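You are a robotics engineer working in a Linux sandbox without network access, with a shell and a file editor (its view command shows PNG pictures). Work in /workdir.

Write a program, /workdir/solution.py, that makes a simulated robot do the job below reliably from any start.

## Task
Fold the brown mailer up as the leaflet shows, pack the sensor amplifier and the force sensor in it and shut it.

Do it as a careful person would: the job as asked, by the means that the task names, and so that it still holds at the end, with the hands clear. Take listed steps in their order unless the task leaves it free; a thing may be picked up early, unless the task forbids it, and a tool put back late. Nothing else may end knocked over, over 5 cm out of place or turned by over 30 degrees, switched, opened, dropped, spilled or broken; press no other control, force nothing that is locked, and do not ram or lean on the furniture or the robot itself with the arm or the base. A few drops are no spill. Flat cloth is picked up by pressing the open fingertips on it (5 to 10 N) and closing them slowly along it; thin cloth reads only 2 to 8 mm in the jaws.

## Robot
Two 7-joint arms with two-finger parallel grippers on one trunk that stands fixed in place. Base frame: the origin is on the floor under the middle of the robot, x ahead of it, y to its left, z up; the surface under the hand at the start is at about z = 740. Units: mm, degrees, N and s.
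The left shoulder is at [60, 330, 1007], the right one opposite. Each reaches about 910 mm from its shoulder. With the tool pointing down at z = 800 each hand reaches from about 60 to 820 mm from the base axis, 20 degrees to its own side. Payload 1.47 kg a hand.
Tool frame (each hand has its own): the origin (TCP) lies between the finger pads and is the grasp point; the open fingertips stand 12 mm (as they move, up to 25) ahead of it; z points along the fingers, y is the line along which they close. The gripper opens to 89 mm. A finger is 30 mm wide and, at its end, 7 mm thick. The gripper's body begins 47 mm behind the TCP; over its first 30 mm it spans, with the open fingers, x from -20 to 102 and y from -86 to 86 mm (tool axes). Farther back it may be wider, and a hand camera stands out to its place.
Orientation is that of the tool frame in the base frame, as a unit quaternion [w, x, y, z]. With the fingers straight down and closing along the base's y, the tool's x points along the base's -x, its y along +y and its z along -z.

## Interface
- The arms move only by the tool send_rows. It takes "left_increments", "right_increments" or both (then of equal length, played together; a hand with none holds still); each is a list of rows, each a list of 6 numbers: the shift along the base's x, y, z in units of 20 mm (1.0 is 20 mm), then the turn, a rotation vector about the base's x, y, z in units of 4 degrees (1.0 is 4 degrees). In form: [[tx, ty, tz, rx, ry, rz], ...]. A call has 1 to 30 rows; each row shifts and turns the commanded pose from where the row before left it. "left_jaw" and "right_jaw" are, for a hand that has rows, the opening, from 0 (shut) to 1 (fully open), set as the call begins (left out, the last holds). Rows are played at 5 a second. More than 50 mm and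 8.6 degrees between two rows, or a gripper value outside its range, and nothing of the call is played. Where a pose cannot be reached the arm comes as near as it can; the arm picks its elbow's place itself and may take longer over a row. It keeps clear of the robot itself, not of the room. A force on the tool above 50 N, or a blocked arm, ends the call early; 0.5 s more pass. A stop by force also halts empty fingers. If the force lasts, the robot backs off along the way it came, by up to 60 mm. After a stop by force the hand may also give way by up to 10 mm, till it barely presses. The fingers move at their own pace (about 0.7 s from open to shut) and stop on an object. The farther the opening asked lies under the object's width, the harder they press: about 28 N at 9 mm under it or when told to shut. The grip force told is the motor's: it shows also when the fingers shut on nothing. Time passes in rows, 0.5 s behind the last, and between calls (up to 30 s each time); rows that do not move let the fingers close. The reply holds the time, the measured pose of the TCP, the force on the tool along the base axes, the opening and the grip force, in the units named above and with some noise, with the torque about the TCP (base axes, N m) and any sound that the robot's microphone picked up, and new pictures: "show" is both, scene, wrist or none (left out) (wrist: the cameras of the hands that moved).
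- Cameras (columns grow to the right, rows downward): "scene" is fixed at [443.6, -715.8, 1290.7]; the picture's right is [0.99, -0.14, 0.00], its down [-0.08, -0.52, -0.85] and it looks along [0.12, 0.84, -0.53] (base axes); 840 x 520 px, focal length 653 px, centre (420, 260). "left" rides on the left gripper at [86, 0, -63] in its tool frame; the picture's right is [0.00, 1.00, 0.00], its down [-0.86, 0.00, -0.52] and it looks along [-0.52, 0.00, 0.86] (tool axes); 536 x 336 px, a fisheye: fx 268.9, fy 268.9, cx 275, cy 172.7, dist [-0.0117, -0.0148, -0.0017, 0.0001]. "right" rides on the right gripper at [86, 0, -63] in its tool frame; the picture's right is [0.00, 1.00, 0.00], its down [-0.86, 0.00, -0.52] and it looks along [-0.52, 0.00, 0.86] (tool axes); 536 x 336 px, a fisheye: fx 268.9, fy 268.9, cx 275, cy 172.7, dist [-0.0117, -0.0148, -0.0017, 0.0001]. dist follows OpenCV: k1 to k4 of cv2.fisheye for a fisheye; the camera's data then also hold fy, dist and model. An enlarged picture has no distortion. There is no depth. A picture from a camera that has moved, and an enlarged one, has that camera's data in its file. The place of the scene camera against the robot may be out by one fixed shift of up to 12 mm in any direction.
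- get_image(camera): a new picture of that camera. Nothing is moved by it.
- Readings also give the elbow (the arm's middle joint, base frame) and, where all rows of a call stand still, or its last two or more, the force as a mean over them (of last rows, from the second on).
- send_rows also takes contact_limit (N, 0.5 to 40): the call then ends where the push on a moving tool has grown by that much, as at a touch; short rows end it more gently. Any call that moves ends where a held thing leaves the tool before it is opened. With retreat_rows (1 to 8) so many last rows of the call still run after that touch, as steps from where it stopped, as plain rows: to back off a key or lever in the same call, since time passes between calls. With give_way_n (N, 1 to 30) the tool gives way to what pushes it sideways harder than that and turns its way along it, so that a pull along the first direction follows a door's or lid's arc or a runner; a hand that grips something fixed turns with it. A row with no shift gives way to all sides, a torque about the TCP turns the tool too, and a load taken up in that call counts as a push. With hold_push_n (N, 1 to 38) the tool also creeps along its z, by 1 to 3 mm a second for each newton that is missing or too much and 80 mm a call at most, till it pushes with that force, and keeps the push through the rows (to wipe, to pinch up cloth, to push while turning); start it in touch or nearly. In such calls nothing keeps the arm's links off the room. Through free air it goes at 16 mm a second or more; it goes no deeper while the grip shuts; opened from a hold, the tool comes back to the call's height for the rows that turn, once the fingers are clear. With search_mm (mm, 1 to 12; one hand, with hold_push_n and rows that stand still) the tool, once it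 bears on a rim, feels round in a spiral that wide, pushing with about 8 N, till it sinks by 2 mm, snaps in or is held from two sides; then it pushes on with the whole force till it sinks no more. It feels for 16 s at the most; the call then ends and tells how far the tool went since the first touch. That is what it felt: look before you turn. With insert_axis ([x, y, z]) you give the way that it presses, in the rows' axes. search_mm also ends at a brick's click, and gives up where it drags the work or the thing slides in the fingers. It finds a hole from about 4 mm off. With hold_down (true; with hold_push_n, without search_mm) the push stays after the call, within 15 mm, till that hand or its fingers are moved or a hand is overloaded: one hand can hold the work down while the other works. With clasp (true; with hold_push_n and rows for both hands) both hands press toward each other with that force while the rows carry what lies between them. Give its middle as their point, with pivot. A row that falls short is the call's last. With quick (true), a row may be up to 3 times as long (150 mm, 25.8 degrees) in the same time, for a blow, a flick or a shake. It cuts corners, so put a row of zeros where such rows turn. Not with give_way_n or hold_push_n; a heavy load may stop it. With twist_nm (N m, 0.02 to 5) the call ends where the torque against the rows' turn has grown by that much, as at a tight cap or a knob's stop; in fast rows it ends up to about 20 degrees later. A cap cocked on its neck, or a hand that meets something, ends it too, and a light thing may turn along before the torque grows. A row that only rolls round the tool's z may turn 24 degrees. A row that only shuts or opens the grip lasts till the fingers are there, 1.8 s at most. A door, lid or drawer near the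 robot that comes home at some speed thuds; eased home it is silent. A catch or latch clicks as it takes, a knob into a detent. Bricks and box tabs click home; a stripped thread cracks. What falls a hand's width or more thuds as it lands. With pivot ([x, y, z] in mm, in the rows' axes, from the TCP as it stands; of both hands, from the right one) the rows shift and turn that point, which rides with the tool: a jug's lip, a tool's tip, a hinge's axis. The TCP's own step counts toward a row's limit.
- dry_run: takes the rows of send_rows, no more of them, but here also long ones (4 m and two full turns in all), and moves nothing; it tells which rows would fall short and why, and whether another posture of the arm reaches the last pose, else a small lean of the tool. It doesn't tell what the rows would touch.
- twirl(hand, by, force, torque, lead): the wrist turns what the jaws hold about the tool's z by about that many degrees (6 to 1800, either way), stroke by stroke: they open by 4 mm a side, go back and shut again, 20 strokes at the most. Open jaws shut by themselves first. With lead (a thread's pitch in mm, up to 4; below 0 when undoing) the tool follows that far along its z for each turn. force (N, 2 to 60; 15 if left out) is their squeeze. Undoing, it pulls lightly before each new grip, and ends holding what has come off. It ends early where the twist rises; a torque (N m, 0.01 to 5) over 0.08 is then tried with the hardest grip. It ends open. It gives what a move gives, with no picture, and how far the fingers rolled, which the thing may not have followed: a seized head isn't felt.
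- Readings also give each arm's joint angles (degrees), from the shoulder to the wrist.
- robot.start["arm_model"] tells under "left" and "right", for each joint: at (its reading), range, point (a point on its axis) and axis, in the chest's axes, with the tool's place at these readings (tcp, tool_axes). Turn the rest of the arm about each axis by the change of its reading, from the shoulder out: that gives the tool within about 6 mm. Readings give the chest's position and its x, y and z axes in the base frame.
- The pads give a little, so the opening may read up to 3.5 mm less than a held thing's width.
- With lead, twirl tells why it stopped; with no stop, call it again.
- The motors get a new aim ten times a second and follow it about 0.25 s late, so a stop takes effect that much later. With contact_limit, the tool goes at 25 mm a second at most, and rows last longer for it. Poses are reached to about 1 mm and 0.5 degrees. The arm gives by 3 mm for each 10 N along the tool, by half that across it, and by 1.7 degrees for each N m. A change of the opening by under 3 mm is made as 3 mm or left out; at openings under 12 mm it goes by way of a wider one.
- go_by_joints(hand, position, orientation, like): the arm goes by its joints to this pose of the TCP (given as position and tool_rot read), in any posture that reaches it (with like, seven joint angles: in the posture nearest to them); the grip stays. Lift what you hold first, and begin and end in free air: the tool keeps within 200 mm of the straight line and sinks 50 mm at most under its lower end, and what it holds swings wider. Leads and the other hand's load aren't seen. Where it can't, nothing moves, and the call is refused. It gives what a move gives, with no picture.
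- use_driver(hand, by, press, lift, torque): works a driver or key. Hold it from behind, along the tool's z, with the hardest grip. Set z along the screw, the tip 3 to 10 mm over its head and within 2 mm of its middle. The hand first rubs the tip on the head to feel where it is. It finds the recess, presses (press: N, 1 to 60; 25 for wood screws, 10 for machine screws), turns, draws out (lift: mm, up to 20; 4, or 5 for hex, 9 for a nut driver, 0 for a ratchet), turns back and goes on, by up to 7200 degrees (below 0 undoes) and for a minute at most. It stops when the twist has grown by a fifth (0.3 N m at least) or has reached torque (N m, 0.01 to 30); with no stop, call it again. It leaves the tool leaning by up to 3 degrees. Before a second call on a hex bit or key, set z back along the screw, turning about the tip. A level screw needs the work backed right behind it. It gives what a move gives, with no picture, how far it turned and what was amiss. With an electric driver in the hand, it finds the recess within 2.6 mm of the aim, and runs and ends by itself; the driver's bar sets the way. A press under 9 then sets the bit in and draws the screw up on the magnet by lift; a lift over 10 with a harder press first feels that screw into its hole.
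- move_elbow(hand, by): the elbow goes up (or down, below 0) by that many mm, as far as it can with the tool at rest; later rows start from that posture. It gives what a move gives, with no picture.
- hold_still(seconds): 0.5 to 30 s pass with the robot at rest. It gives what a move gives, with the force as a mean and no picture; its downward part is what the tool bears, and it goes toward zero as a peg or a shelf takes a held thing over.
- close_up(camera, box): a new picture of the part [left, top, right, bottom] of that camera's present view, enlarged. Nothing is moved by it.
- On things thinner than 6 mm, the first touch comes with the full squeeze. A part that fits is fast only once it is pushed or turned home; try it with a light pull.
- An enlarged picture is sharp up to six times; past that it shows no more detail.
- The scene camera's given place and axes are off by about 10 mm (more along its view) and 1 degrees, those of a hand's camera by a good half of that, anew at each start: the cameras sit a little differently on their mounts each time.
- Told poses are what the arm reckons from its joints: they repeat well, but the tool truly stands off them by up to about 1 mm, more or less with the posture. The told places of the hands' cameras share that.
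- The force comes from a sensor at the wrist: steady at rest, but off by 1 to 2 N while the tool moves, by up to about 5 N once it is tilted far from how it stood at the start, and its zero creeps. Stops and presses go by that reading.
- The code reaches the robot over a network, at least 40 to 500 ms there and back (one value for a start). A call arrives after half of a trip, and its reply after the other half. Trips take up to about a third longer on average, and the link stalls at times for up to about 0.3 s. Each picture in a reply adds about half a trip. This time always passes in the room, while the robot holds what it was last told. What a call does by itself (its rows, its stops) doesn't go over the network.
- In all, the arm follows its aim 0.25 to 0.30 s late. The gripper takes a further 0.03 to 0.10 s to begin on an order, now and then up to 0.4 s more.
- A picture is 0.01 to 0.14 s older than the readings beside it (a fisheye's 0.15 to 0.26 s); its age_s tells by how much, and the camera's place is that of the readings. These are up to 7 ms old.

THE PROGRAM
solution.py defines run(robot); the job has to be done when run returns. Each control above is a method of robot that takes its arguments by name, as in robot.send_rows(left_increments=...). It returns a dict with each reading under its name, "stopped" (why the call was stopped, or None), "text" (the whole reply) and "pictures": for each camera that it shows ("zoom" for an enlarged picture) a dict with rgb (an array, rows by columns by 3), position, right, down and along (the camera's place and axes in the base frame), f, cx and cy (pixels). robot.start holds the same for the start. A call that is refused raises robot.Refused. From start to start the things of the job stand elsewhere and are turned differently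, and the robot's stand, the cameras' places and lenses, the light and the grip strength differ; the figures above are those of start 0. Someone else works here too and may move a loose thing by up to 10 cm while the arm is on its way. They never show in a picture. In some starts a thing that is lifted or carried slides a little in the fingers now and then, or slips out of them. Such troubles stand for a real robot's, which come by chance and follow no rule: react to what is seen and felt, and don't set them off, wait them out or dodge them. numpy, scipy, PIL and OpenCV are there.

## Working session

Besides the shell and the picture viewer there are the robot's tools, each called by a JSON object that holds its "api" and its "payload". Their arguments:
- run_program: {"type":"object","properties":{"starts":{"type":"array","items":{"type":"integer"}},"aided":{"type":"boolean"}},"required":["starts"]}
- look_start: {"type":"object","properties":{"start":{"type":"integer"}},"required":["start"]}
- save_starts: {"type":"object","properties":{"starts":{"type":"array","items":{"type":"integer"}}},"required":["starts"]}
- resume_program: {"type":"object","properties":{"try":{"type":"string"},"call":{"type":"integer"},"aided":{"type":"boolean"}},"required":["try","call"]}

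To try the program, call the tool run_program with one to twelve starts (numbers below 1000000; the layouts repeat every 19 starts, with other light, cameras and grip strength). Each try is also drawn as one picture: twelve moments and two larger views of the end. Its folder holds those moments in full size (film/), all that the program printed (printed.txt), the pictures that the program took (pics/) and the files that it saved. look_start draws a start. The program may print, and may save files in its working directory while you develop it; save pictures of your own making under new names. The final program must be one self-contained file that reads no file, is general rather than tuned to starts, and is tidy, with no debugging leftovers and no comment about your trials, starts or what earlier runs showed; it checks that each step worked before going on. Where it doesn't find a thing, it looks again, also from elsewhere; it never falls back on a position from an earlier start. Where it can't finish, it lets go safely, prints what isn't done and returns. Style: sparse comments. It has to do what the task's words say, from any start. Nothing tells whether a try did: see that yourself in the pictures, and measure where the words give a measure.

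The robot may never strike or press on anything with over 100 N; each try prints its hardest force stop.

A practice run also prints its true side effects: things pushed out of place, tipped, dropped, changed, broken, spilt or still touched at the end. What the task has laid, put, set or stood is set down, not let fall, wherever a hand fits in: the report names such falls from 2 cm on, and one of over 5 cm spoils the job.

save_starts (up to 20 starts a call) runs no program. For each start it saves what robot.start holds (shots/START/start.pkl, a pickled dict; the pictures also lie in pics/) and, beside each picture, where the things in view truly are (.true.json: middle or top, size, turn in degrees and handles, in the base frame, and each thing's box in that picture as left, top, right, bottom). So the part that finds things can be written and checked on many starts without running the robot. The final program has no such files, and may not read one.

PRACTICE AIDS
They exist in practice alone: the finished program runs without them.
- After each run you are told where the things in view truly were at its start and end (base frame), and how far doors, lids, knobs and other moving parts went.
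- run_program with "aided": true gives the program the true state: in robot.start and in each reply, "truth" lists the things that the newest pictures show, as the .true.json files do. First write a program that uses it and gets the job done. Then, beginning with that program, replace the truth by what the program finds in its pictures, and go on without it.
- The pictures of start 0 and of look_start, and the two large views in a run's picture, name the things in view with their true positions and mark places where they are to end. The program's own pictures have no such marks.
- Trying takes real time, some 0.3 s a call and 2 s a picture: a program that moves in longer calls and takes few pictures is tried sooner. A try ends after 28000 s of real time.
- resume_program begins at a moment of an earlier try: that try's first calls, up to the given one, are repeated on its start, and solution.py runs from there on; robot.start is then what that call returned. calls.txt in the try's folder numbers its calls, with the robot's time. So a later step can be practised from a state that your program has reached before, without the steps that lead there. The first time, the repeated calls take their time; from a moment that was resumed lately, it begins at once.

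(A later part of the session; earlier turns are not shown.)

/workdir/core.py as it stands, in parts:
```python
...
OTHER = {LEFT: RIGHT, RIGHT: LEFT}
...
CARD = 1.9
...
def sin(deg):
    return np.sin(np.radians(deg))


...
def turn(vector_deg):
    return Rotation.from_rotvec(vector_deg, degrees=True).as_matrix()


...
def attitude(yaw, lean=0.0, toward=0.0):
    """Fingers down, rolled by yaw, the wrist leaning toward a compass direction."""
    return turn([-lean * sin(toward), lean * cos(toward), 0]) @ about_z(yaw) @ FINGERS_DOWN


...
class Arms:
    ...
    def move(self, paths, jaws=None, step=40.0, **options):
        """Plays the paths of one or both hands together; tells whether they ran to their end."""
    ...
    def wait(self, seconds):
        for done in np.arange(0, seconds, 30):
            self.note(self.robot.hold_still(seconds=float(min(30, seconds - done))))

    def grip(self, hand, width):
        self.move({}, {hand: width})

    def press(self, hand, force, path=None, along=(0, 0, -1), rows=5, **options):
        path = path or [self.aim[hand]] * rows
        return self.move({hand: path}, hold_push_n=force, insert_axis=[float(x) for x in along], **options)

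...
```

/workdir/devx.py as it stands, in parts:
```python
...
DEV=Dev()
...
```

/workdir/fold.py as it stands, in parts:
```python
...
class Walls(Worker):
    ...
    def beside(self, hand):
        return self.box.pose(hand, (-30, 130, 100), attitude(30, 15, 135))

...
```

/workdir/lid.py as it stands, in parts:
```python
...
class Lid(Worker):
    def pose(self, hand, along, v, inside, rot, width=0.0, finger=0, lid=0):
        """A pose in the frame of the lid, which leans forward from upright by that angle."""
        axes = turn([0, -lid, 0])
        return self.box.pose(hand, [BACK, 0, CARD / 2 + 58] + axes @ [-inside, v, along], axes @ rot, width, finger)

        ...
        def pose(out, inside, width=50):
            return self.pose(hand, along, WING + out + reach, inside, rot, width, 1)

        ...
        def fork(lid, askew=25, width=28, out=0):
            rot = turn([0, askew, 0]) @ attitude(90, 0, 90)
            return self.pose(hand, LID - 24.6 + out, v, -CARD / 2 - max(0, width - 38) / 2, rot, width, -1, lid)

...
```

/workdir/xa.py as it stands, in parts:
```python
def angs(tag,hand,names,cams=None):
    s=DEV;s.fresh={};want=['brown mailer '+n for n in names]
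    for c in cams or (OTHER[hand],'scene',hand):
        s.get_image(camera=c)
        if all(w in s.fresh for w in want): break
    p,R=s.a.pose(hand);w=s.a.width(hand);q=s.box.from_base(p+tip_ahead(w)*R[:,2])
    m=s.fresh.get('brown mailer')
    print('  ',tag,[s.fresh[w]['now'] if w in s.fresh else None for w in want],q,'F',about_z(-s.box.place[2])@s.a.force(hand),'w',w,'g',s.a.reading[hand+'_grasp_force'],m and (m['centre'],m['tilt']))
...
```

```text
truly, at the end (base frame, mm): brown mailer inside top [464.0, -54.0, 742.0], turned -93.0 degrees; brown mailer right wall top middle [456.0, -133.0, 799.0], turned to 94.7 degrees (shut 90.0, open 0.0); brown mailer right lid wing middle [457.0, -127.0, 775.0], turned to 89.2 degrees (shut 90.0, open 0.0); brown mailer right outer wall middle [456.0, -135.0, 770.0], turned to 89.6 degrees (shut 90.0, open 0.0); brown mailer right inner wall middle [456.0, -130.0, 770.0], turned to 84.5 degrees (shut 90.0, open 0.0); brown mailer lid middle [460.0, -54.0, 797.0], turned to 91.5 degrees (shut 90.0, open 0.0); brown mailer left wall top middle [464.0, 25.0, 799.0], turned to 94.3 degrees (shut 90.0, open 0.0); brown mailer front wall middle [414.0, -51.0, 769.0], turned to 89.2 degrees (shut 90.0, open 0.0); brown mailer tuck flap middle [416.0, -52.0, 769.0], turned to 88.1 degrees (shut 90.0, open 0.0); brown mailer back wall middle [505.0, -56.0, 770.0], turned to 91.2 degrees (shut 90.0, open 0.0); brown mailer left outer wall middle [464.0, 27.0, 770.0], turned to 89.6 degrees (shut 90.0, open 0.0); brown mailer left lid wing middle [465.0, 19.0, 775.0], turned to 89.0 degrees (shut 90.0, open 0.0); drive cover middle [598.0, -579.0, 749.0], turned -115.0 degrees
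truly, parts that move: brown mailer left front ear turns from 90 (shut) to 0 (open) degrees: -0 at the start, -5.6 to 144 on the way, 89.4 at the end; brown mailer right inner wall turns from 90 (shut) to 0 (open) degrees: -0 at the start, -0 to 108.3 on the way, 84.5 at the end; brown mailer right wall top turns from 90 (shut) to 0 (open) degrees: -0 at the start, -0 to 96.5 on the way, 94.7 at the end; brown mailer front wall turns from 90 (shut) to 0 (open) degrees: -0 at the start, -33.8 to 142.8 on the way, 89.2 at the end; brown mailer right outer wall turns from 90 (shut) to 0 (open) degrees: 0 at the start, -2.9 to 90.4 on the way, 89.6 at the end; brown mailer right front ear turns from 90 (shut) to 0 (open) degrees: 0 at the start, -5.6 to 142.9 on the way, 89.4 at the end; brown mailer left outer wall turns from 90 (shut) to 0 (open) degrees: 0 at the start, -3 to 90.4 on the way, 89.6 at the end; brown mailer left wall top turns from 90 (shut) to 0 (open) degrees: 0 at the start, 0 to 103.6 on the way, 94.3 at the end
The mailer is folded, packed and shut.

start 106: the program ran to its end; ended at 702 s after 384 calls; force stops 0; side effects: none; picture: runs/065_start106/film.png
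truly, at the start (base frame, mm): brown mailer middle [491.0, -58.0, 741.0], turned -91.0 degrees; sensor amplifier middle [613.0, 186.0, 748.0], turned 150.0 degrees; brown mailer inside top [495.0, -58.0, 742.0], turned -91.0 degrees; force sensor middle [622.0, -273.0, 749.0], turned -30.0 degrees; brown mailer right front ear middle [416.0, -155.0, 741.0], turned to -0.0 degrees (shut 90.0, open 0.0); brown mailer right wall top middle [489.0, -199.0, 741.0], turned to -0.0 degrees (shut 90.0, open 0.0); brown mailer right inner wall middle [488.0, -230.0, 741.0], turned to -0.0 degrees (shut 90.0, open 0.0); brown mailer right outer wall middle [489.0, -168.0, 741.0], turned to -0.0 degrees (shut 90.0, open 0.0); brown mailer front wall middle [416.0, -57.0, 741.0], turned to 0.0 degrees (shut 90.0, open 0.0); brown mailer right back ear middle [563.0, -158.0, 741.0], turned to 0.0 degrees (shut 90.0, open 0.0); brown mailer back wall middle [566.0, -59.0, 741.0], turned to -0.0 degrees (shut 90.0, open 0.0); holder base middle [578.0, 550.0, 806.0], turned -90.0 degrees; brown mailer right lid wing middle [639.0, -154.0, 741.0], turned to 0.0 degrees (shut 90.0, open 0.0); brown mailer left front ear middle [419.0, 41.0, 741.0], turned to -0.0 degrees (shut 90.0, open 0.0); red bridge middle [528.0, 380.0, 745.0], turned -75.0 degrees; brown mailer lid middle [640.0, -61.0, 741.0], turned to -0.0 degrees (shut 90.0, open 0.0)
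truly, at the end (base frame, mm): brown mailer inside top [471.0, -57.0, 742.0], turned -92.0 degrees; brown mailer right wall top middle [464.0, -135.0, 799.0], turned to 94.8 degrees (shut 90.0, open 0.0); brown mailer right lid wing middle [464.0, -130.0, 775.0], turned to 89.0 degrees (shut 90.0, open 0.0); brown mailer right outer wall middle [463.0, -138.0, 770.0], turned to 89.6 degrees (shut 90.0, open 0.0); brown mailer right inner wall middle [464.0, -133.0, 770.0], turned to 84.5 degrees (shut 90.0, open 0.0); red bridge middle [528.0, 380.0, 745.0], turned -75.0 degrees; brown mailer lid middle [467.0, -57.0, 797.0], turned to 91.5 degrees (shut 90.0, open 0.0); brown mailer front wall middle [421.0, -55.0, 769.0], turned to 89.2 degrees (shut 90.0, open 0.0); brown mailer tuck flap middle [423.0, -55.0, 769.0], turned to 88.1 degrees (shut 90.0, open 0.0); brown mailer back wall middle [512.0, -59.0, 770.0], turned to 91.2 degrees (shut 90.0, open 0.0); brown mailer left wall top middle [470.0, 22.0, 799.0], turned to 93.2 degrees (shut 90.0, open 0.0); end cap middle [623.0, 350.0, 747.0], turned -90.0 degrees; brown mailer left outer wall middle [470.0, 24.0, 770.0], turned to 89.5 degrees (shut 90.0, open 0.0); end cap middle [623.0, 405.0, 747.0], turned -90.0 degrees; brown mailer left lid wing middle [470.0, 16.0, 775.0], turned to 89.0 degrees (shut 90.0, open 0.0); holder base middle [578.0, 550.0, 806.0], turned -90.0 degrees
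truly, parts that move: brown mailer right front ear turns from 90 (shut) to 0 (open) degrees: -0 at the start, -3.4 to 141.8 on the way, 89.4 at the end; brown mailer right wall top turns from 90 (shut) to 0 (open) degrees: -0 at the start, -0 to 96.4 on the way, 94.8 at the end; brown mailer right inner wall turns from 90 (shut) to 0 (open) degrees: -0 at the start, -0 to 106.2 on the way, 84.5 at the end; brown mailer right outer wall turns from 90 (shut) to 0 (open) degrees: -0 at the start, -2.9 to 90.4 on the way, 89.6 at the end; brown mailer front wall turns from 90 (shut) to 0 (open) degrees: 0 at the start, -34.1 to 140.7 on the way, 89.2 at the end; brown mailer right back ear turns from 90 (shut) to 0 (open) degrees: 0 at the start, 0 to 144.6 on the way, 89.4 at the end; brown mailer back wall turns from 90 (shut) to 0 (open) degrees: -0 at the start, -0 to 91.3 on the way, 91.2 at the end; brown mailer right lid wing turns from 90 (shut) to 0 (open) degrees: 0 at the start, -0.4 to 150.5 on the way, 89 at the end
The mailer is folded, packed and shut.

start 107: the program ran to its end; ended at 867 s after 486 calls; force stops 0; side effects: none; picture: runs/065_start107/film.png
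truly, at the start (base frame, mm): brown mailer middle [432.0, -19.0, 741.0], turned -77.0 degrees; sensor amplifier middle [646.0, 254.0, 748.0], turned 34.0 degrees; brown mailer inside top [436.0, -18.0, 742.0], turned -77.0 degrees; force sensor middle [668.0, -140.0, 749.0], turned -80.0 degrees; brown mailer right inner wall middle [471.0, -186.0, 741.0], turned to -0.0 degrees (shut 90.0, open 0.0); brown mailer right wall top middle [464.0, -156.0, 741.0], turned to -0.0 degrees (shut 90.0, open 0.0); brown mailer right front ear middle [383.0, -131.0, 741.0], turned to -0.0 degrees (shut 90.0, open 0.0); brown mailer right outer wall middle [457.0, -126.0, 741.0], turned to -0.0 degrees (shut 90.0, open 0.0); brown mailer left inner wall middle [392.0, 149.0, 741.0], turned to -0.0 degrees (shut 90.0, open 0.0); brown mailer right back ear middle [525.0, -98.0, 741.0], turned to 0.0 degrees (shut 90.0, open 0.0); brown mailer left wall top middle [399.0, 119.0, 741.0], turned to -0.0 degrees (shut 90.0, open 0.0); brown mailer left back ear middle [481.0, 94.0, 741.0], turned to 0.0 degrees (shut 90.0, open 0.0); brown mailer left lid wing middle [556.0, 107.0, 741.0], turned to 0.0 degrees (shut 90.0, open 0.0); brown mailer front wall middle [359.0, -36.0, 741.0], turned to 0.0 degrees (shut 90.0, open 0.0); brown mailer left outer wall middle [407.0, 88.0, 741.0], turned to -0.0 degrees (shut 90.0, open 0.0); end cap middle [573.0, 450.0, 747.0], turned -90.0 degrees
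truly, at the end (base frame, mm): brown mailer middle [468.0, -54.0, 741.0], turned -91.0 degrees; sensor amplifier middle [439.0, 326.0, 748.0], turned 0.0 degrees; brown mailer inside top [472.0, -54.0, 742.0], turned -91.0 degrees; force sensor middle [694.0, -169.0, 749.0], turned -112.0 degrees; brown mailer right lid wing middle [533.0, -148.0, 842.0], turned to 1.4 degrees (shut 90.0, open 0.0); brown mailer right wall top middle [467.0, -172.0, 788.0], turned to 41.5 degrees (shut 90.0, open 0.0); brown mailer right inner wall middle [467.0, -145.0, 800.0], turned to 69.0 degrees (shut 90.0, open 0.0); brown mailer left lid wing middle [535.0, 39.0, 842.0], turned to -0.0 degrees (shut 90.0, open 0.0); brown mailer right outer wall middle [467.0, -153.0, 763.0], turned to 49.8 degrees (shut 90.0, open 0.0); brown mailer right back ear middle [499.0, -136.0, 771.0], turned to 80.8 degrees (shut 90.0, open 0.0); brown mailer right front ear middle [438.0, -135.0, 770.0], turned to 82.1 degrees (shut 90.0, open 0.0); brown mailer left front ear middle [440.0, 28.0, 770.0], turned to 81.2 degrees (shut 90.0, open 0.0); brown mailer left back ear middle [501.0, 27.0, 771.0], turned to 81.5 degrees (shut 90.0, open 0.0); brown mailer left wall top middle [470.0, 88.0, 742.0], turned to 0.6 degrees (shut 90.0, open 0.0); brown mailer left inner wall middle [470.0, 118.0, 742.0], turned to -0.0 degrees (shut 90.0, open 0.0); brown mailer tuck flap middle [547.0, -55.0, 911.0], turned to 0.3 degrees (shut 90.0, open 0.0)
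truly, parts that move: brown mailer right inner wall turns from 90 (shut) to 0 (open) degrees: -0 at the start, -0 to 114.7 on the way, 69 at the end; brown mailer right wall top turns from 90 (shut) to 0 (open) degrees: -0 at the start, -0 to 78.3 on the way, 41.5 at the end; brown mailer right front ear turns from 90 (shut) to 0 (open) degrees: -0 at the start, -3.5 to 144.5 on the way, 82.1 at the end; brown mailer right outer wall turns from 90 (shut) to 0 (open) degrees: -0 at the start, -3.3 to 90.4 on the way, 49.8 at the end; brown mailer left inner wall turns from 90 (shut) to 0 (open) degrees: -0 at the start, -0 to 0.1 on the way, -0 at the end; brown mailer right back ear turns from 90 (shut) to 0 (open) degrees: 0 at the start, 0 to 142.3 on the way, 80.8 at the end; brown mailer left wall top turns from 90 (shut) to 0 (open) degrees: -0 at the start, -0 to 2.2 on the way, 0.6 at the end; brown mailer left back ear turns from 90 (shut) to 0 (open) degrees: 0 at the start, -0.5 to 143 on the way, 81.5 at the end
Stopped because the right wall's tab would not click in. Not done: rolling the side walls over; packing the amplifier and the force sensor; folding the lid's wings and tuck; shutting the lid; taking the hands clear.

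start 108: the program ran to its end; ended at 876 s after 459 calls; force stops 0; side effects: none; picture: runs/065_start108/film.png
truly, at the start (base frame, mm): brown mailer middle [543.0, -50.0, 741.0], turned -55.0 degrees; sensor amplifier middle [538.0, 203.0, 748.0], turned -30.0 degrees; brown mailer inside top [547.0, -48.0, 742.0], turned -55.0 degrees; force sensor middle [700.0, -214.0, 750.0], turned -178.0 degrees; brown mailer left inner wall middle [445.0, 90.0, 741.0], turned to -0.0 degrees (shut 90.0, open 0.0); brown mailer left wall top middle [462.0, 65.0, 741.0], turned to -0.0 degrees (shut 90.0, open 0.0); brown mailer left outer wall middle [480.0, 40.0, 741.0], turned to -0.0 degrees (shut 90.0, open 0.0); brown mailer left back ear middle [547.0, 72.0, 741.0], turned to 0.0 degrees (shut 90.0, open 0.0); brown mailer left front ear middle [427.0, -12.0, 741.0], turned to -0.0 degrees (shut 90.0, open 0.0); brown mailer left lid wing middle [612.0, 112.0, 741.0], turned to 0.0 degrees (shut 90.0, open 0.0); red bridge middle [528.0, 380.0, 745.0], turned -75.0 degrees; brown mailer right front ear middle [540.0, -173.0, 741.0], turned to -0.0 degrees (shut 90.0, open 0.0); brown mailer front wall middle [482.0, -93.0, 741.0], turned to -0.0 degrees (shut 90.0, open 0.0); brown mailer back wall middle [605.0, -7.0, 741.0], turned to 0.0 degrees (shut 90.0, open 0.0); end cap middle [623.0, 350.0, 747.0], turned -90.0 degrees; brown mailer lid middle [665.0, 35.0, 741.0], turned to -0.0 degrees (shut 90.0, open 0.0)
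truly, at the end (base frame, mm): brown mailer inside top [465.0, -58.0, 742.0], turned -93.0 degrees; brown mailer right wall top middle [458.0, -136.0, 799.0], turned to 91.3 degrees (shut 90.0, open 0.0); brown mailer right lid wing middle [458.0, -130.0, 775.0], turned to 89.0 degrees (shut 90.0, open 0.0); brown mailer right outer wall middle [457.0, -138.0, 770.0], turned to 89.5 degrees (shut 90.0, open 0.0); brown mailer right inner wall middle [458.0, -133.0, 771.0], turned to 87.9 degrees (shut 90.0, open 0.0); brown mailer lid middle [461.0, -57.0, 797.0], turned to 91.5 degrees (shut 90.0, open 0.0); brown mailer front wall middle [415.0, -55.0, 769.0], turned to 89.2 degrees (shut 90.0, open 0.0); brown mailer tuck flap middle [417.0, -55.0, 769.0], turned to 88.1 degrees (shut 90.0, open 0.0); brown mailer back wall middle [506.0, -59.0, 770.0], turned to 91.2 degrees (shut 90.0, open 0.0); brown mailer left wall top middle [465.0, 21.0, 799.0], turned to 94.5 degrees (shut 90.0, open 0.0); brown mailer left outer wall middle [465.0, 24.0, 770.0], turned to 89.6 degrees (shut 90.0, open 0.0); brown mailer left lid wing middle [465.0, 15.0, 775.0], turned to 89.0 degrees (shut 90.0, open 0.0); drive cover middle [598.0, -579.0, 749.0], turned -115.0 degrees
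truly, parts that move: brown mailer left inner wall turns from 90 (shut) to 0 (open) degrees: -0 at the start, -0 to 106.2 on the way, 84.8 at the end; brown mailer left wall top turns from 90 (shut) to 0 (open) degrees: -0 at the start, -0 to 103.7 on the way, 94.5 at the end; brown mailer left outer wall turns from 90 (shut) to 0 (open) degrees: -0 at the start, -2.9 to 90.4 on the way, 89.6 at the end; brown mailer left back ear turns from 90 (shut) to 0 (open) degrees: 0 at the start, -0.9 to 143.9 on the way, 89.4 at the end; brown mailer left front ear turns from 90 (shut) to 0 (open) degrees: -0 at the start, -4.1 to 143.5 on the way, 89.4 at the end; brown mailer left lid wing turns from 90 (shut) to 0 (open) degrees: 0 at the start, -0.2 to 152.2 on the way, 89 at the end; brown mailer right front ear turns from 90 (shut) to 0 (open) degrees: -0 at the start, -4 to 142.7 on the way, 89.4 at the end; brown mailer front wall turns from 90 (shut) to 0 (open) degrees: -0 at the start, -33.7 to 141.3 on the way, 89.2 at the end
The mailer is folded, packed and shut.

start 109: the program ran to its end; ended at 816 s after 434 calls; force stops 0; side effects: none; picture: runs/065_start109/film.png
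truly, at the start (base frame, mm): brown mailer middle [519.0, 22.0, 741.0], turned -115.0 degrees; sensor amplifier middle [659.0, 177.0, 750.0], turned -135.0 degrees; brown mailer inside top [522.0, 20.0, 742.0], turned -115.0 degrees; force sensor middle [761.0, -186.0, 749.0], turned 150.0 degrees; lobed disc middle [593.0, -694.0, 745.0], turned -70.0 degrees; brass cam middle [582.0, -777.0, 751.0], turned -117.0 degrees; brown mailer left front ear middle [493.0, 141.0, 741.0], turned to -0.0 degrees (shut 90.0, open 0.0); brown mailer front wall middle [451.0, 53.0, 741.0], turned to -0.0 degrees (shut 90.0, open 0.0); brown mailer left outer wall middle [565.0, 122.0, 741.0], turned to -0.0 degrees (shut 90.0, open 0.0); drive cover middle [648.0, -579.0, 749.0], turned -115.0 degrees; brown mailer left wall top middle [578.0, 150.0, 741.0], turned to -0.0 degrees (shut 90.0, open 0.0); output flange middle [683.0, -700.0, 767.0], turned -90.0 degrees; brown mailer left inner wall middle [591.0, 178.0, 741.0], turned to -0.0 degrees (shut 90.0, open 0.0); cam bearing middle [653.0, -775.0, 745.0], turned -90.0 degrees; brown mailer right front ear middle [411.0, -37.0, 741.0], turned to -0.0 degrees (shut 90.0, open 0.0); brown mailer left back ear middle [626.0, 80.0, 741.0], turned to 0.0 degrees (shut 90.0, open 0.0)
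truly, at the end (base frame, mm): brown mailer inside top [471.0, -52.0, 742.0], turned -89.0 degrees; brown mailer right wall top middle [468.0, -131.0, 799.0], turned to 94.6 degrees (shut 90.0, open 0.0); brown mailer right lid wing middle [468.0, -125.0, 775.0], turned to 89.0 degrees (shut 90.0, open 0.0); brown mailer right outer wall middle [468.0, -133.0, 770.0], turned to 89.6 degrees (shut 90.0, open 0.0); brown mailer right inner wall middle [468.0, -128.0, 770.0], turned to 84.6 degrees (shut 90.0, open 0.0); brown mailer lid middle [467.0, -52.0, 797.0], turned to 91.5 degrees (shut 90.0, open 0.0); brown mailer left wall top middle [466.0, 27.0, 799.0], turned to 93.4 degrees (shut 90.0, open 0.0); brown mailer front wall middle [421.0, -52.0, 769.0], turned to 89.2 degrees (shut 90.0, open 0.0); brown mailer tuck flap middle [423.0, -52.0, 769.0], turned to 88.1 degrees (shut 90.0, open 0.0); brown mailer back wall middle [512.0, -51.0, 770.0], turned to 91.2 degrees (shut 90.0, open 0.0); brown mailer left outer wall middle [466.0, 29.0, 770.0], turned to 89.5 degrees (shut 90.0, open 0.0); brown mailer left lid wing middle [467.0, 21.0, 775.0], turned to 89.0 degrees (shut 90.0, open 0.0); holder base middle [628.0, 550.0, 806.0], turned -90.0 degrees; drive cover middle [648.0, -579.0, 749.0], turned -115.0 degrees
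truly, parts that move: brown mailer left front ear turns from 90 (shut) to 0 (open) degrees: -0 at the start, -4.6 to 143.4 on the way, 89.4 at the end; brown mailer front wall turns from 90 (shut) to 0 (open) degrees: -0 at the start, -33.9 to 141.8 on the way, 89.2 at the end; brown mailer left outer wall turns from 90 (shut) to 0 (open) degrees: -0 at the start, -2.8 to 90.3 on the way, 89.5 at the end; brown mailer left wall top turns from 90 (shut) to 0 (open) degrees: -0 at the start, -0 to 101.8 on the way, 93.4 at the end; brown mailer left inner wall turns from 90 (shut) to 0 (open) degrees: -0 at the start, -0 to 108.5 on the way, 85.9 at the end; brown mailer right front ear turns from 90 (shut) to 0 (open) degrees: -0 at the start, -4.5 to 143.3 on the way, 89.4 at the end; brown mailer left back ear turns from 90 (shut) to 0 (open) degrees: 0 at the start, -1 to 142 on the way, 89.4 at the end; brown mailer right inner wall turns from 90 (shut) to 0 (open) degrees: -0 at the start, -0 to 109.9 on the way, 84.6 at the end
The mailer is folded, packed and shut.
```

```bash
cd /workdir; mkdir -p old/v065 && cp core.py see.py fold.py lid.py pack.py job.py solution.py old/v065/; ls runs/065_start107 runs/065_start107/pics | head -100; wc -l runs/065_start107/calls.txt; sed -n 275,345p runs/065_start107/calls.txt | cut -c1-220
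```

```text
runs/065_start107:
calls.txt
film
film.png
pics
printed.txt
solution.py

runs/065_start107/pics:
000_left.json
000_left.png
000_right.json
000_right.png
000_scene.json
000_scene.png
006_left.json
006_left.png
007_right.json
007_right.png
010_left.json
010_left.png
011_right.json
011_right.png
015_left.json
015_left.png
016_right.json
016_right.png
020_left.json
020_left.png
021_right.json
021_right.png
028_right.json
028_right.png
034_right.json
034_right.png
039_right.json
039_right.png
051_left.json
051_left.png
052_right.json
052_right.png
056_left.json
056_left.png
057_right.json
057_right.png
061_left.json
061_left.png
062_right.json
062_right.png
066_left.json
066_left.png
067_right.json
067_right.png
084_left.json
084_left.png
085_right.json
085_right.png
089_left.json
089_left.png
090_right.json
090_right.png
094_left.json
094_left.png
095_right.json
095_right.png
098_left.json
098_left.png
099_right.json
099_right.png
106_left.json
106_left.png
111_left.json
111_left.png
116_left.json
116_left.png
126_right.json
126_right.png
131_right.json
131_right.png
136_right.json
136_right.png
147_left.json
147_left.png
148_right.json
148_right.png
151_left.json
151_left.png
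153_right.json
153_right.png
156_left.json
156_left.png
157_right.json
157_right.png
160_left.json
160_left.png
161_right.json
161_right.png
179_right.json
179_right.png
202_left.json
486 runs/065_start107/calls.txt
275 479.6 s get_image
276 484.7 s send_rows
277 487.7 s send_rows
278 489.7 s send_rows
279 491.1 s send_rows
280 493.6 s send_rows
281 494.5 s send_rows
282 495.9 s send_rows
283 496.9 s send_rows
284 498.5 s send_rows
285 499.3 s send_rows
286 500.7 s send_rows
287 502.1 s send_rows
288 503.2 s hold_still
289 504.0 s send_rows
290 505.2 s send_rows
291 506.3 s send_rows
292 512.3 s send_rows
293 513.7 s send_rows
294 514.8 s send_rows
295 516.8 s send_rows
296 519.6 s send_rows
297 520.8 s hold_still
298 520.9 s get_image
299 526.1 s send_rows
300 529.1 s send_rows
301 531.7 s send_rows
302 533.3 s send_rows
303 535.9 s send_rows
304 536.7 s send_rows
305 538.1 s send_rows
306 539.9 s send_rows
307 541.0 s send_rows
308 542.3 s send_rows
309 543.2 s send_rows
310 544.5 s send_rows
311 545.6 s hold_still
312 547.0 s send_rows
313 548.2 s send_rows
314 549.2 s send_rows
315 555.5 s send_rows
316 556.9 s send_rows
317 558.0 s send_rows
318 559.9 s send_rows
319 562.7 s send_rows
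320 563.9 s hold_still
321 564.0 s get_image
322 569.4 s send_rows
323 572.4 s send_rows
324 574.2 s send_rows
325 575.7 s send_rows
326 578.0 s send_rows
327 578.8 s send_rows
328 580.2 s send_rows
329 581.2 s send_rows
330 582.8 s send_rows
331 583.7 s send_rows
332 585.1 s send_rows
333 586.4 s send_rows
334 587.5 s hold_still
335 588.9 s send_rows
336 590.2 s send_rows
337 591.2 s send_rows
338 597.3 s send_rows
339 598.7 s send_rows
340 599.8 s send_rows
341 601.7 s send_rows
342 604.5 s send_rows
343 605.8 s hold_still
344 605.9 s get_image
345 611.1 s send_rows
```

View /workdir/runs/065_start107/film.png

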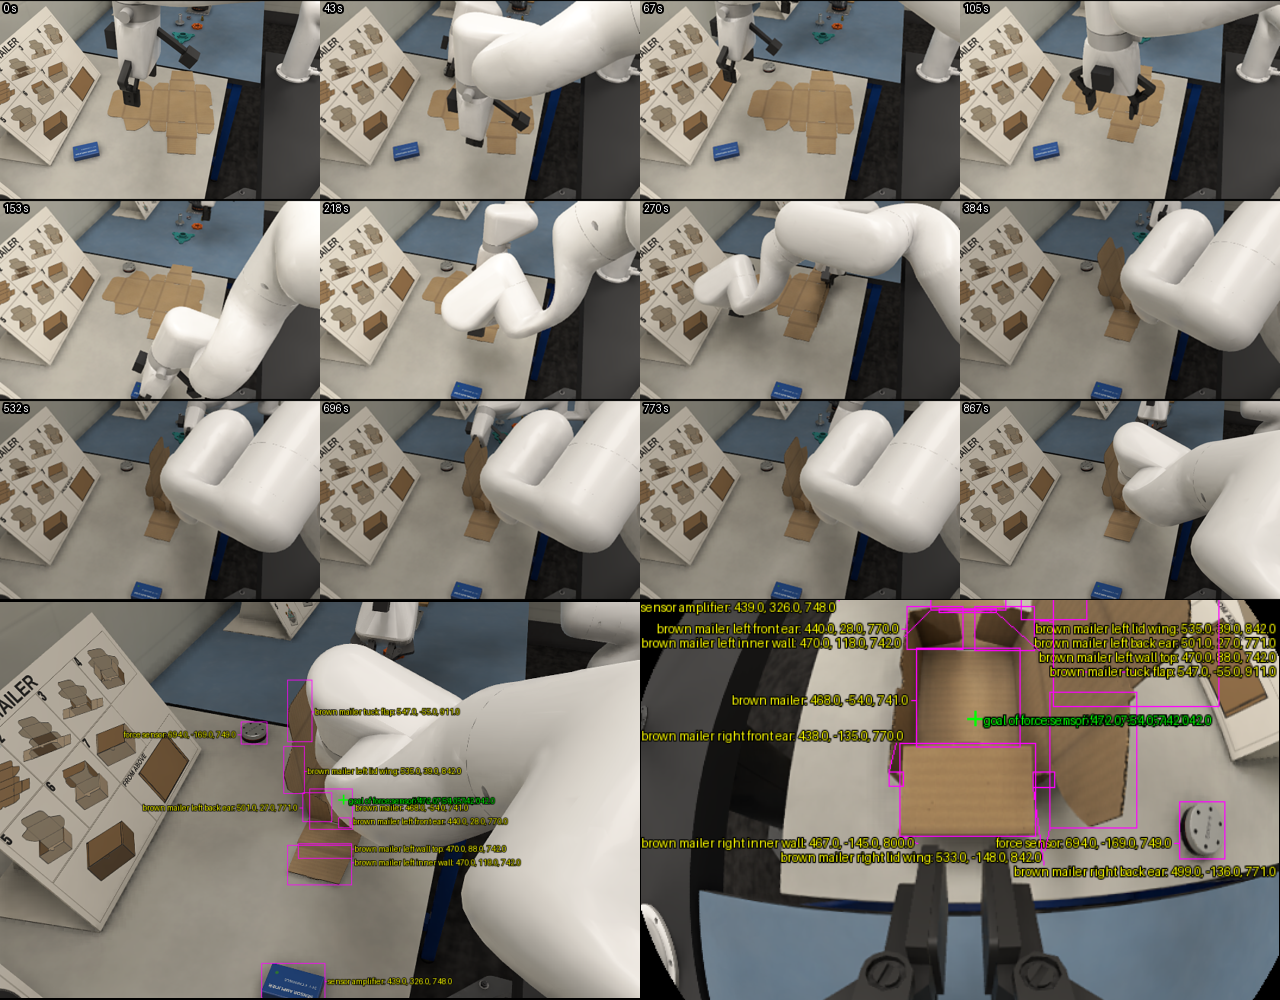

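```bash
cd /workdir && cat x10.py xa.py ex.sh; grep -h ' slid ' runs/064_start*/dev.txt runs/063_start*/dev.txt | cut -c1-80
```

```text
def pinch_side(self,hand,f=Walls.pinch_side):
    f(self,hand)
    angs('after',hand,[hand+' '+n for n in ('outer wall','wall top','inner wall')]+['back wall'],(OTHER[hand],'scene',hand))
Walls.pinch_side=pinch_side
def angs(tag,hand,names,cams=None):
    s=DEV;s.fresh={};want=['brown mailer '+n for n in names]
    for c in cams or (OTHER[hand],'scene',hand):
        s.get_image(camera=c)
        if all(w in s.fresh for w in want): break
    p,R=s.a.pose(hand);w=s.a.width(hand);q=s.box.from_base(p+tip_ahead(w)*R[:,2])
    m=s.fresh.get('brown mailer')
    print('  ',tag,[s.fresh[w]['now'] if w in s.fresh else None for w in want],q,'F',about_z(-s.box.place[2])@s.a.force(hand),'w',w,'g',s.a.reading[hand+'_grasp_force'],m and (m['centre'],m['tilt']))
def run(robot,run=run):
    try: run(robot)
    except SystemExit: pass
def angs(tag,hand,names,cams=None):
    s=DEV;s.fresh={};want=['brown mailer '+n for n in names]
    for c in cams or (OTHER[hand],'scene',hand):
        s.get_image(camera=c)
        if all(w in s.fresh for w in want): break
    p,R=s.a.pose(hand);w=s.a.width(hand);q=s.box.from_base(p+tip_ahead(w)*R[:,2])
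    m=s.fresh.get('brown mailer')
    print('  ',tag,[s.fresh[w]['now'] if w in s.fresh else None for w in want],q,'F',about_z(-s.box.place[2])@s.a.force(hand),'w',w,'g',s.a.reading[hand+'_grasp_force'],m and (m['centre'],m['tilt']))
def run(robot,run=run):
    try: run(robot)
    except SystemExit: pass
# sh ex.sh xN.py [first last rundir]
cat core.py see.py fold.py lid.py pack.py job.py devx.py $1 > solution.py
if [ -n "$2" ]; then echo "Dev.FIRST,Dev.LAST=$2,$3" >> solution.py; fi
if [ -n "$4" ]; then echo "Dev.STATE='$(cat $4/state$2.txt)'" >> solution.py; python3 -c "
import pickle,base64;print('resume at call',pickle.loads(base64.b64decode(open('$4/state$2.txt').read()))['n'])"; fi
python3 -m pyflakes solution.py 2>/dev/null | grep -v redefinition; python3 -c "import solution"
   slid R [ 5.1 -77.1 9.4] F[ 1. -5.1 16.7] w6.4
   slid L [ 4.5 76.5 12.4] F[-1.4 11.5 24.1] w6.4
   slid R [ 5.7 -77. 12.6] F[-1.4 -7.1 27. ] w6.4
   slid L [ 5.5 76.7 15.4] F[-1.4 9.8 24.5] w6.4
   slid R [ 5.9 -77. 16.1] F[-2.8 -8.2 31.1] w6.8
   slid L [ 6. 76.5 18.1] F[-4.6 9.5 31.1] w6.5
   slid R [ 5.2 -77.1 11.9] F[-0.5 -7.1 24. ] w6.4
   slid L [ 5.6 76.8 15.4] F[-2.9 10.1 28.5] w6.4
   slid R [ 4.6 -76.8 11.8] F[-0.7 -6.6 24.3] w6.5
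   slid L [ 5.5 77.3 12.4] F[-1.3 9. 24.1] w6.5
   slid R [ 5. -77.5 9.3] F[ 0.5 -6.2 20.9] w6.4
   slid L [ 5.2 77.1 13.1] F[ 0.9 8.9 24.7] w6.4
   slid R [ 4.8 -76.7 9.7] F[ 1.3 -5.5 19.1] w6.4
   slid L [ 5.2 77.3 12.3] F[-2.1 10. 23.4] w6.4
   slid R [ 5.8 -77.3 12.4] F[-0.4 -7.8 26.3] w6.7
   slid L [ 5.2 76.6 16.3] F[-3.6 9.5 29.7] w6.4
   slid R [ 5.7 -76.7 14.1] F[-2.6 -4.9 30.4] w6.4
   slid L [ 5.6 76.5 16.4] F[-2.9 9.6 29.8] w6.4
   slid R [ 5.2 -77. 11.9] F[-1. -8.6 25.3] w6.8
   slid L [ 5.1 77. 15.3] F[-3.7 10.7 29.3] w6.4
   slid R [ 5.3 -77.1 11.2] F[-0.4 -5.5 23.1] w6.5
   slid L [ 5.2 76.8 13. ] F[ 0.5 7. 20. ] w6.8
   slid R [ 5.9 -76.9 11.8] F[-0.3 -5.6 23. ] w6.8
   slid R [ 6.1 -77.1 12.2] F[-1. -7. 25.7] w6.5
   slid R [ 4.7 -76.6 12.7] F[-1.1 -6.9 25.2] w6.5
   slid L [ 5.2 76.6 16. ] F[-3.7 12.2 30.2] w6.8
   slid R [ 5.8 -77. 12.9] F[-1.5 -8.1 27.9] w6.4
   slid L [ 5.4 76.3 14.7] F[-1.2 8.3 26. ] w6.4
   slid R [ 5. -76.4 11.6] F[-0.7 -5.3 24.3] w6.3
   slid L [ 5.1 77.2 15.7] F[-1.2 10.4 27.8] w6.3
   slid R [ 5.1 -77. 10.1] F[-0.5 -6.1 20.2] w6.5
   slid L [ 5.3 76.5 16. ] F[-3.5 10.7 31.2] w6.5
   slid R [ 5.4 -76.8 12.9] F[ 0.1 -7.3 26.1] w6.5
   slid L [ 5.6 76.5 15.3] F[-2.9 9.7 26.4] w6.5
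   slid R [ 2.2 -78.1 4.4] F[ 0.6 -3.6 11.3] w6.8
   slid R [ 4.5 -77.1 9.2] F[ 1.7 -6.4 19.7] w6.4
   slid L [ 4.9 76.5 12.9] F[-0.7 7.9 23.3] w6.4
   slid R [ 5. -77.5 18.8] F[-0.6 -1.6 2.3] w6.4
   slid L [ 5.2 76.4 16.6] F[-3.9 9.9 30.5] w6.4
   slid R [ 5.4 -77.1 11. ] F[-0.2 -7.1 21.9] w6.5
   slid L [ 5. 76.6 13.1] F[-0.7 6.4 23.4] w6.5
```

```bash
cd /workdir && cat > x11.py <<'E'
def pinch_side(self, hand):
    arms = self.arms
    names=[hand+' '+n for n in ('outer wall','wall top','inner wall')]+['back wall','front wall',hand+' back ear',hand+' front ear']
    A=lambda tag: angs(tag,hand,names,(OTHER[hand],'scene',hand))
    def pinch(z, rock=0, width=6):
        return self.box.pose(hand, (15 * sin(rock), 78, z), turn([0, -10 - rock, 0]) @ attitude(0), width)
    for v, z, lean, width in ((37, 46, 16, 50), (42, 30, 8, 43), (50, 18, 2, 33), (58, 13, 0, 24)):
        arms.move({hand: self.fork(hand, (0, v, z), lean, width)}, {hand: width}, step=10)
    arms.move({hand: pinch(14)}, {hand: 0})
    arms.wait(0.5)
    A('pinched')
    if 2.2 * CARD < arms.width(hand) < 6 * CARD:
        arms.grip(hand, 9)
        arms.move({hand: pinch(35, width=9)}, step=8)
        arms.grip(hand, 0)
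        A('regrip')
        stroke = [pinch(z, (0, 4, 8, 4)[z % 4]) for z in range(24, -1, -1)]
        arms.move({hand: stroke}, step=4, contact_limit=40)
        A('slid')
        arms.press(hand, 3, rows=4)
        A('unloaded')
    arms.grip(hand, max(20, arms.width(hand) + 5))
    A('opened')
    arms.move({hand: [self.fork(hand, (-3, 78.2, 72), 0, 20, 0), self.beside(hand)]})
    A('left')
    DEV.count=getattr(DEV,'count',0)+1
    if DEV.count==3: raise SystemExit
Walls.pinch_side=pinch_side
E
cat xa.py >> x11.py; sh ex.sh x11.py 0 3
```

```text
(no output)
```

{"api": "run_program", "payload": {"starts": [107], "aided": true}}

```text
start 107: the program ran to its end; ended at 562 s after 337 calls; force stops 0; side effects: mailer front is still touched; picture: runs/066_start107/film.png
truly, at the start (base frame, mm): brown mailer middle [432.0, -19.0, 741.0], turned -77.0 degrees; sensor amplifier middle [646.0, 254.0, 748.0], turned 34.0 degrees; brown mailer inside top [436.0, -18.0, 742.0], turned -77.0 degrees; force sensor middle [668.0, -140.0, 749.0], turned -80.0 degrees; brown mailer right inner wall middle [471.0, -186.0, 741.0], turned to -0.0 degrees (shut 90.0, open 0.0); brown mailer right wall top middle [464.0, -156.0, 741.0], turned to -0.0 degrees (shut 90.0, open 0.0); brown mailer right front ear middle [383.0, -131.0, 741.0], turned to -0.0 degrees (shut 90.0, open 0.0); brown mailer right outer wall middle [457.0, -126.0, 741.0], turned to -0.0 degrees (shut 90.0, open 0.0); brown mailer left inner wall middle [392.0, 149.0, 741.0], turned to -0.0 degrees (shut 90.0, open 0.0); brown mailer right back ear middle [525.0, -98.0, 741.0], turned to 0.0 degrees (shut 90.0, open 0.0); brown mailer left wall top middle [399.0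, 119.0, 741.0], turned to -0.0 degrees (shut 90.0, open 0.0); brown mailer left back ear middle [481.0, 94.0, 741.0], turned to 0.0 degrees (shut 90.0, open 0.0); brown mailer left lid wing middle [556.0, 107.0, 741.0], turned to 0.0 degrees (shut 90.0, open 0.0); brown mailer front wall middle [359.0, -36.0, 741.0], turned to 0.0 degrees (shut 90.0, open 0.0); brown mailer left outer wall middle [407.0, 88.0, 741.0], turned to -0.0 degrees (shut 90.0, open 0.0); end cap middle [573.0, 450.0, 747.0], turned -90.0 degrees
truly, at the end (base frame, mm): brown mailer middle [470.0, -55.0, 742.0], turned -91.0 degrees; sensor amplifier middle [441.0, 320.0, 748.0], turned 0.0 degrees; brown mailer inside top [474.0, -55.0, 743.0], turned -91.0 degrees; force sensor middle [683.0, -165.0, 749.0], turned -97.0 degrees; brown mailer left front ear middle [443.0, 27.0, 770.0], turned to 81.1 degrees (shut 90.0, open 0.0); brown mailer front wall middle [423.0, -54.0, 770.0], turned to 86.6 degrees (shut 90.0, open 0.0); brown mailer right wall top middle [469.0, -172.0, 790.0], turned to 43.3 degrees (shut 90.0, open 0.0); brown mailer right inner wall middle [470.0, -145.0, 801.0], turned to 67.0 degrees (shut 90.0, open 0.0); brown mailer left back ear middle [503.0, 27.0, 771.0], turned to 81.5 degrees (shut 90.0, open 0.0); brown mailer left outer wall middle [471.0, 55.0, 741.0], turned to 0.7 degrees (shut 90.0, open 0.0); brown mailer right front ear middle [442.0, -135.0, 771.0], turned to 83.9 degrees (shut 90.0, open 0.0); brown mailer right lid wing middle [534.0, -149.0, 844.0], turned to 1.4 degrees (shut 90.0, open 0.0); brown mailer right outer wall middle [469.0, -154.0, 765.0], turned to 50.9 degrees (shut 90.0, open 0.0); brown mailer back wall middle [522.0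, -55.0, 770.0], turned to 79.8 degrees (shut 90.0, open 0.0); brown mailer left wall top middle [472.0, 87.0, 742.0], turned to 0.9 degrees (shut 90.0, open 0.0); brown mailer right back ear middle [501.0, -136.0, 772.0], turned to 81.3 degrees (shut 90.0, open 0.0)
truly, parts that move: brown mailer right inner wall turns from 90 (shut) to 0 (open) degrees: -0 at the start, -0 to 112.3 on the way, 67 at the end; brown mailer right wall top turns from 90 (shut) to 0 (open) degrees: -0 at the start, -0 to 81 on the way, 43.3 at the end; brown mailer right front ear turns from 90 (shut) to 0 (open) degrees: -0 at the start, -4.6 to 143.6 on the way, 83.9 at the end; brown mailer right outer wall turns from 90 (shut) to 0 (open) degrees: -0 at the start, -3.1 to 90.4 on the way, 50.9 at the end; brown mailer left inner wall turns from 90 (shut) to 0 (open) degrees: -0 at the start, -0 to 0.5 on the way, 0.5 at the end; brown mailer right back ear turns from 90 (shut) to 0 (open) degrees: 0 at the start, 0 to 143.6 on the way, 81.3 at the end; brown mailer left wall top turns from 90 (shut) to 0 (open) degrees: -0 at the start, -0 to 2.2 on the way, 0.9 at the end; brown mailer left back ear turns from 90 (shut) to 0 (open) degrees: 0 at the start, -1.1 to 144.3 on the way, 81.5 at the end
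```

```bash
cd /workdir; sed -n '/== 3/,$p' runs/066_start107/dev.txt | cut -c1-220; grep -E '^#' runs/066_start107/dev.txt | cut -c1-120 | head -20
```

```text
== 3 roll_sides #243 t425 gap 83 slack 157
#249 [469.9 -54.   -0.8] err [0.  0.7 0.1] q1.03 back 84/83 lid -1/-0
     Rfe 82 Rwing 2
#252 [470.  -54.2  -0.7] err [0.1 0.5 0.1] q1.06 back 84/83 lid -1/-0
   pinched [90.2, 72.9, 107.4, 79.9, 87.1, 89.7, 89.6] [  0.2 -78.3  14.1] F [ 0.3 -2.6 -0.1] w 6.4 g 4.0 ([470.0, -54.0, 741.0], 0)
   regrip [89.8, 71.2, 109.1, 79.1, 91.4, 89.4, 89.4] [ -0.5 -78.5  34.7] F [-0.6 -2.4 -0.3] w 6.4 g 17.3 ([471.0, -55.0, 747.0], 5)
   slid [90.2, 73.2, 107.0, 79.2, 86.7, 89.7, 89.7] [  5.2 -76.8   9.5] F [-0.6 -5.8 19.7] w 6.4 g 17.9 ([471.0, -52.0, 741.0], 0)
   unloaded [90.0, 73.8, 106.5, 79.3, 86.9, 89.4, 89.4] [  2.7 -77.8   9.7] F [ 0.3 -3.5  2.7] w 6.4 g 17.1 ([469.0, -54.0, 741.0], 0)
   opened [89.4, 69.9, 102.0, 79.3, 86.9, 89.2, 89.3] [  3.8 -78.5   9.4] F [-1.1  0.2  0.4] w 19.6 g 0.1 ([470.0, -55.0, 741.0], 0)
   left [50.6, 44.0, 65.0, 79.2, 86.9, 81.3, 84.2] [ -33.1 -129.5   97. ] F [-1.2 -0.5 -0.7] w 19.6 g 0.1 ([470.0, -55.0, 741.0], 0)
    other folds [('right outer', 88, 50), ('right top', 90, 86), ('right inner', 90, 88), ('back', 80, 80), ('lid', -2, -2)] [54.5 25.5 70.1]
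#282 [469.8 -53.7  -0.5] err [-0.1  0.9  0.3] q0.70 right outer 50 right top 86/44 right inner 88/65 back 80/79 lid -2/-0
     Rfe 84
   pinched [90.0, 71.6, 108.7, 81.1, 86.9, 89.5, 89.5] [  0.  -78.7  13.6] F [-0.3 -2.9 -0.1] w 6.4 g 5.2 ([470.0, -54.0, 741.0], 0)
   regrip [89.9, 67.9, 112.2, 79.5, 91.4, 89.4, 89.4] [  0.2 -79.1  34.4] F [-0.9 -2.  -0.2] w 6.4 g 18.8 ([470.0, -55.0, 746.0], 5)
   slid [90.2, 74.0, 106.3, 79.6, 86.8, 89.7, 89.7] [  5.3 -77.4   9.9] F [ 0.9 -6.3 19.5] w 6.4 g 19.1 ([471.0, -52.0, 741.0], 0)
   unloaded [89.8, 74.3, 106.0, 79.6, 86.8, 89.4, 89.4] [  3.1 -78.6  10.6] F [ 1.2 -3.2  2.8] w 6.4 g 19.0 ([469.0, -54.0, 741.0], 1)
   opened [89.3, 67.6, 102.9, 79.6, 86.7, 89.2, 89.3] [  0.  -77.7   7.4] F [-0.5 -0.1  0. ] w 20.4 g 0.0 ([470.0, -55.0, 742.0], 0)
   left [50.7, 43.5, 66.3, 79.3, 86.7, 81.3, 84.0] [ -31.8 -130.    98.8] F [-0.4 -0.5  0.1] w 20.4 g 0.0 ([470.0, -55.0, 742.0], 0)
    other folds [('right outer', 89, 50), ('right top', 90, 85), ('right inner', 90, 87), ('back', 80, 80), ('lid', -1, -1)] [53.5 54.  73.6]
#311 [470.1 -53.4  -0.5] err [0.2 1.2 0.3] q0.74 right outer 50 right top 85/44 right inner 87/66 back 80/79 lid -1/0
   pinched [90.0, 70.6, 109.6, 80.9, 86.7, 89.5, 89.5] [ -0.1 -78.7  13.3] F [-0.3 -2.3  0.2] w 6.4 g 3.8 ([470.0, -54.0, 741.0], 0)
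   regrip [89.9, 67.8, 112.3, 79.9, 91.3, 89.4, 89.4] [ -0.  -79.   34.2] F [-0.6 -2.2 -0.1] w 6.4 g 17.9 ([471.0, -54.0, 747.0], 5)
   slid [90.0, 73.9, 106.4, 79.9, 86.9, 89.5, 89.4] [  4.8 -77.1   9.7] F [ 0.4 -6.1 19.5] w 6.4 g 17.3 ([471.0, -52.0, 741.0], 0)
   unloaded [89.9, 74.4, 105.9, 79.9, 86.9, 89.4, 89.4] [  2.4 -78.3   9.6] F [ 1.2 -3.5  2.9] w 6.4 g 17.7 ([469.0, -53.0, 741.0], 0)
   opened [89.3, 68.0, 102.8, 79.9, 86.6, 89.2, 89.3] [  0.4 -77.7   7.6] F [-0.2 -0.3 -0.1] w 19.6 g 0.1 ([470.0, -55.0, 742.0], 0)
   left [50.9, 43.3, 67.0, 79.8, 86.6, 81.3, 83.9] [ -30.7 -129.9   98.8] F [-0.5 -0.3  0.1] w 19.6 g 0.0 ([470.0, -55.0, 742.0], 0)
#18 [431.9 -18.7  13.2] err [ 0.2 -0.1  0.1] q1.01 
#55 [431.9 -18.7  13.2] err [ 0.2 -0.1  0.1] q1.01 
#81 [472.  -51.3   3.4] err [0.  0.  0.1] q1.03 
#118 [472.  -51.3   3.4] err [-0.   0.   0.1] q1.04 
#133 [472.9 -52.7   3.4] err [-0.9 -0.1  0.4] q0.87 
#172 [470.9 -56.9   0.2] err [ 0.1 -0.9  0.1] q0.96 front 90/90
#185 [472.6 -58.8   0.2] err [ 0.7 -0.8  0.2] q0.96 back 73/72 lid -0/0
#199 [473.8 -58.2   0.9] err [-0.3 -0.9 -0.1] q1.10 front 85/84 back 72/72 lid 0/0
#204 [469.1 -56.3  -0.6] err [ 0.1 -1.   0.2] q1.06 back 72/72 lid -0/0
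#207 [468.7 -56.3  -0.6] err [-0.3 -0.8  0.2] q1.08 back 72/72 lid -0/0
#214 [469.2 -56.4  -0.6] err [ 0.3 -1.   0.2] q1.06 back 74/74 lid 0/0 left back ear 82/82
#221 [469.4 -56.3  -0.6] err [ 0.4 -1.   0.2] q1.06 back 74/74 lid 0/0 left front ear 82/81
#229 [469.6 -54.6  -0.7] err [-0.3  0.1  0.2] q1.05 back 74/74 lid -0/-0
#236 [469.6 -54.4  -0.6] err [-0.3  0.3  0.2] q1.05 back 76/76 lid -0/-0 right back ear 82/81
#243 [470.  -54.3  -0.7] err [0.1 0.4 0.1] q1.04 back 75/76 lid -0/-0 right front ear 82/82
#249 [469.9 -54.   -0.8] err [0.  0.7 0.1] q1.03 back 84/83 lid -1/-0
#252 [470.  -54.2  -0.7] err [0.1 0.5 0.1] q1.06 back 84/83 lid -1/-0
#282 [469.8 -53.7  -0.5] err [-0.1  0.9  0.3] q0.70 right outer 50 right top 86/44 right inner 88/65 back 80/79 lid -2/-
#311 [470.1 -53.4  -0.5] err [0.2 1.2 0.3] q0.74 right outer 50 right top 85/44 right inner 87/66 back 80/79 lid -1/0
```

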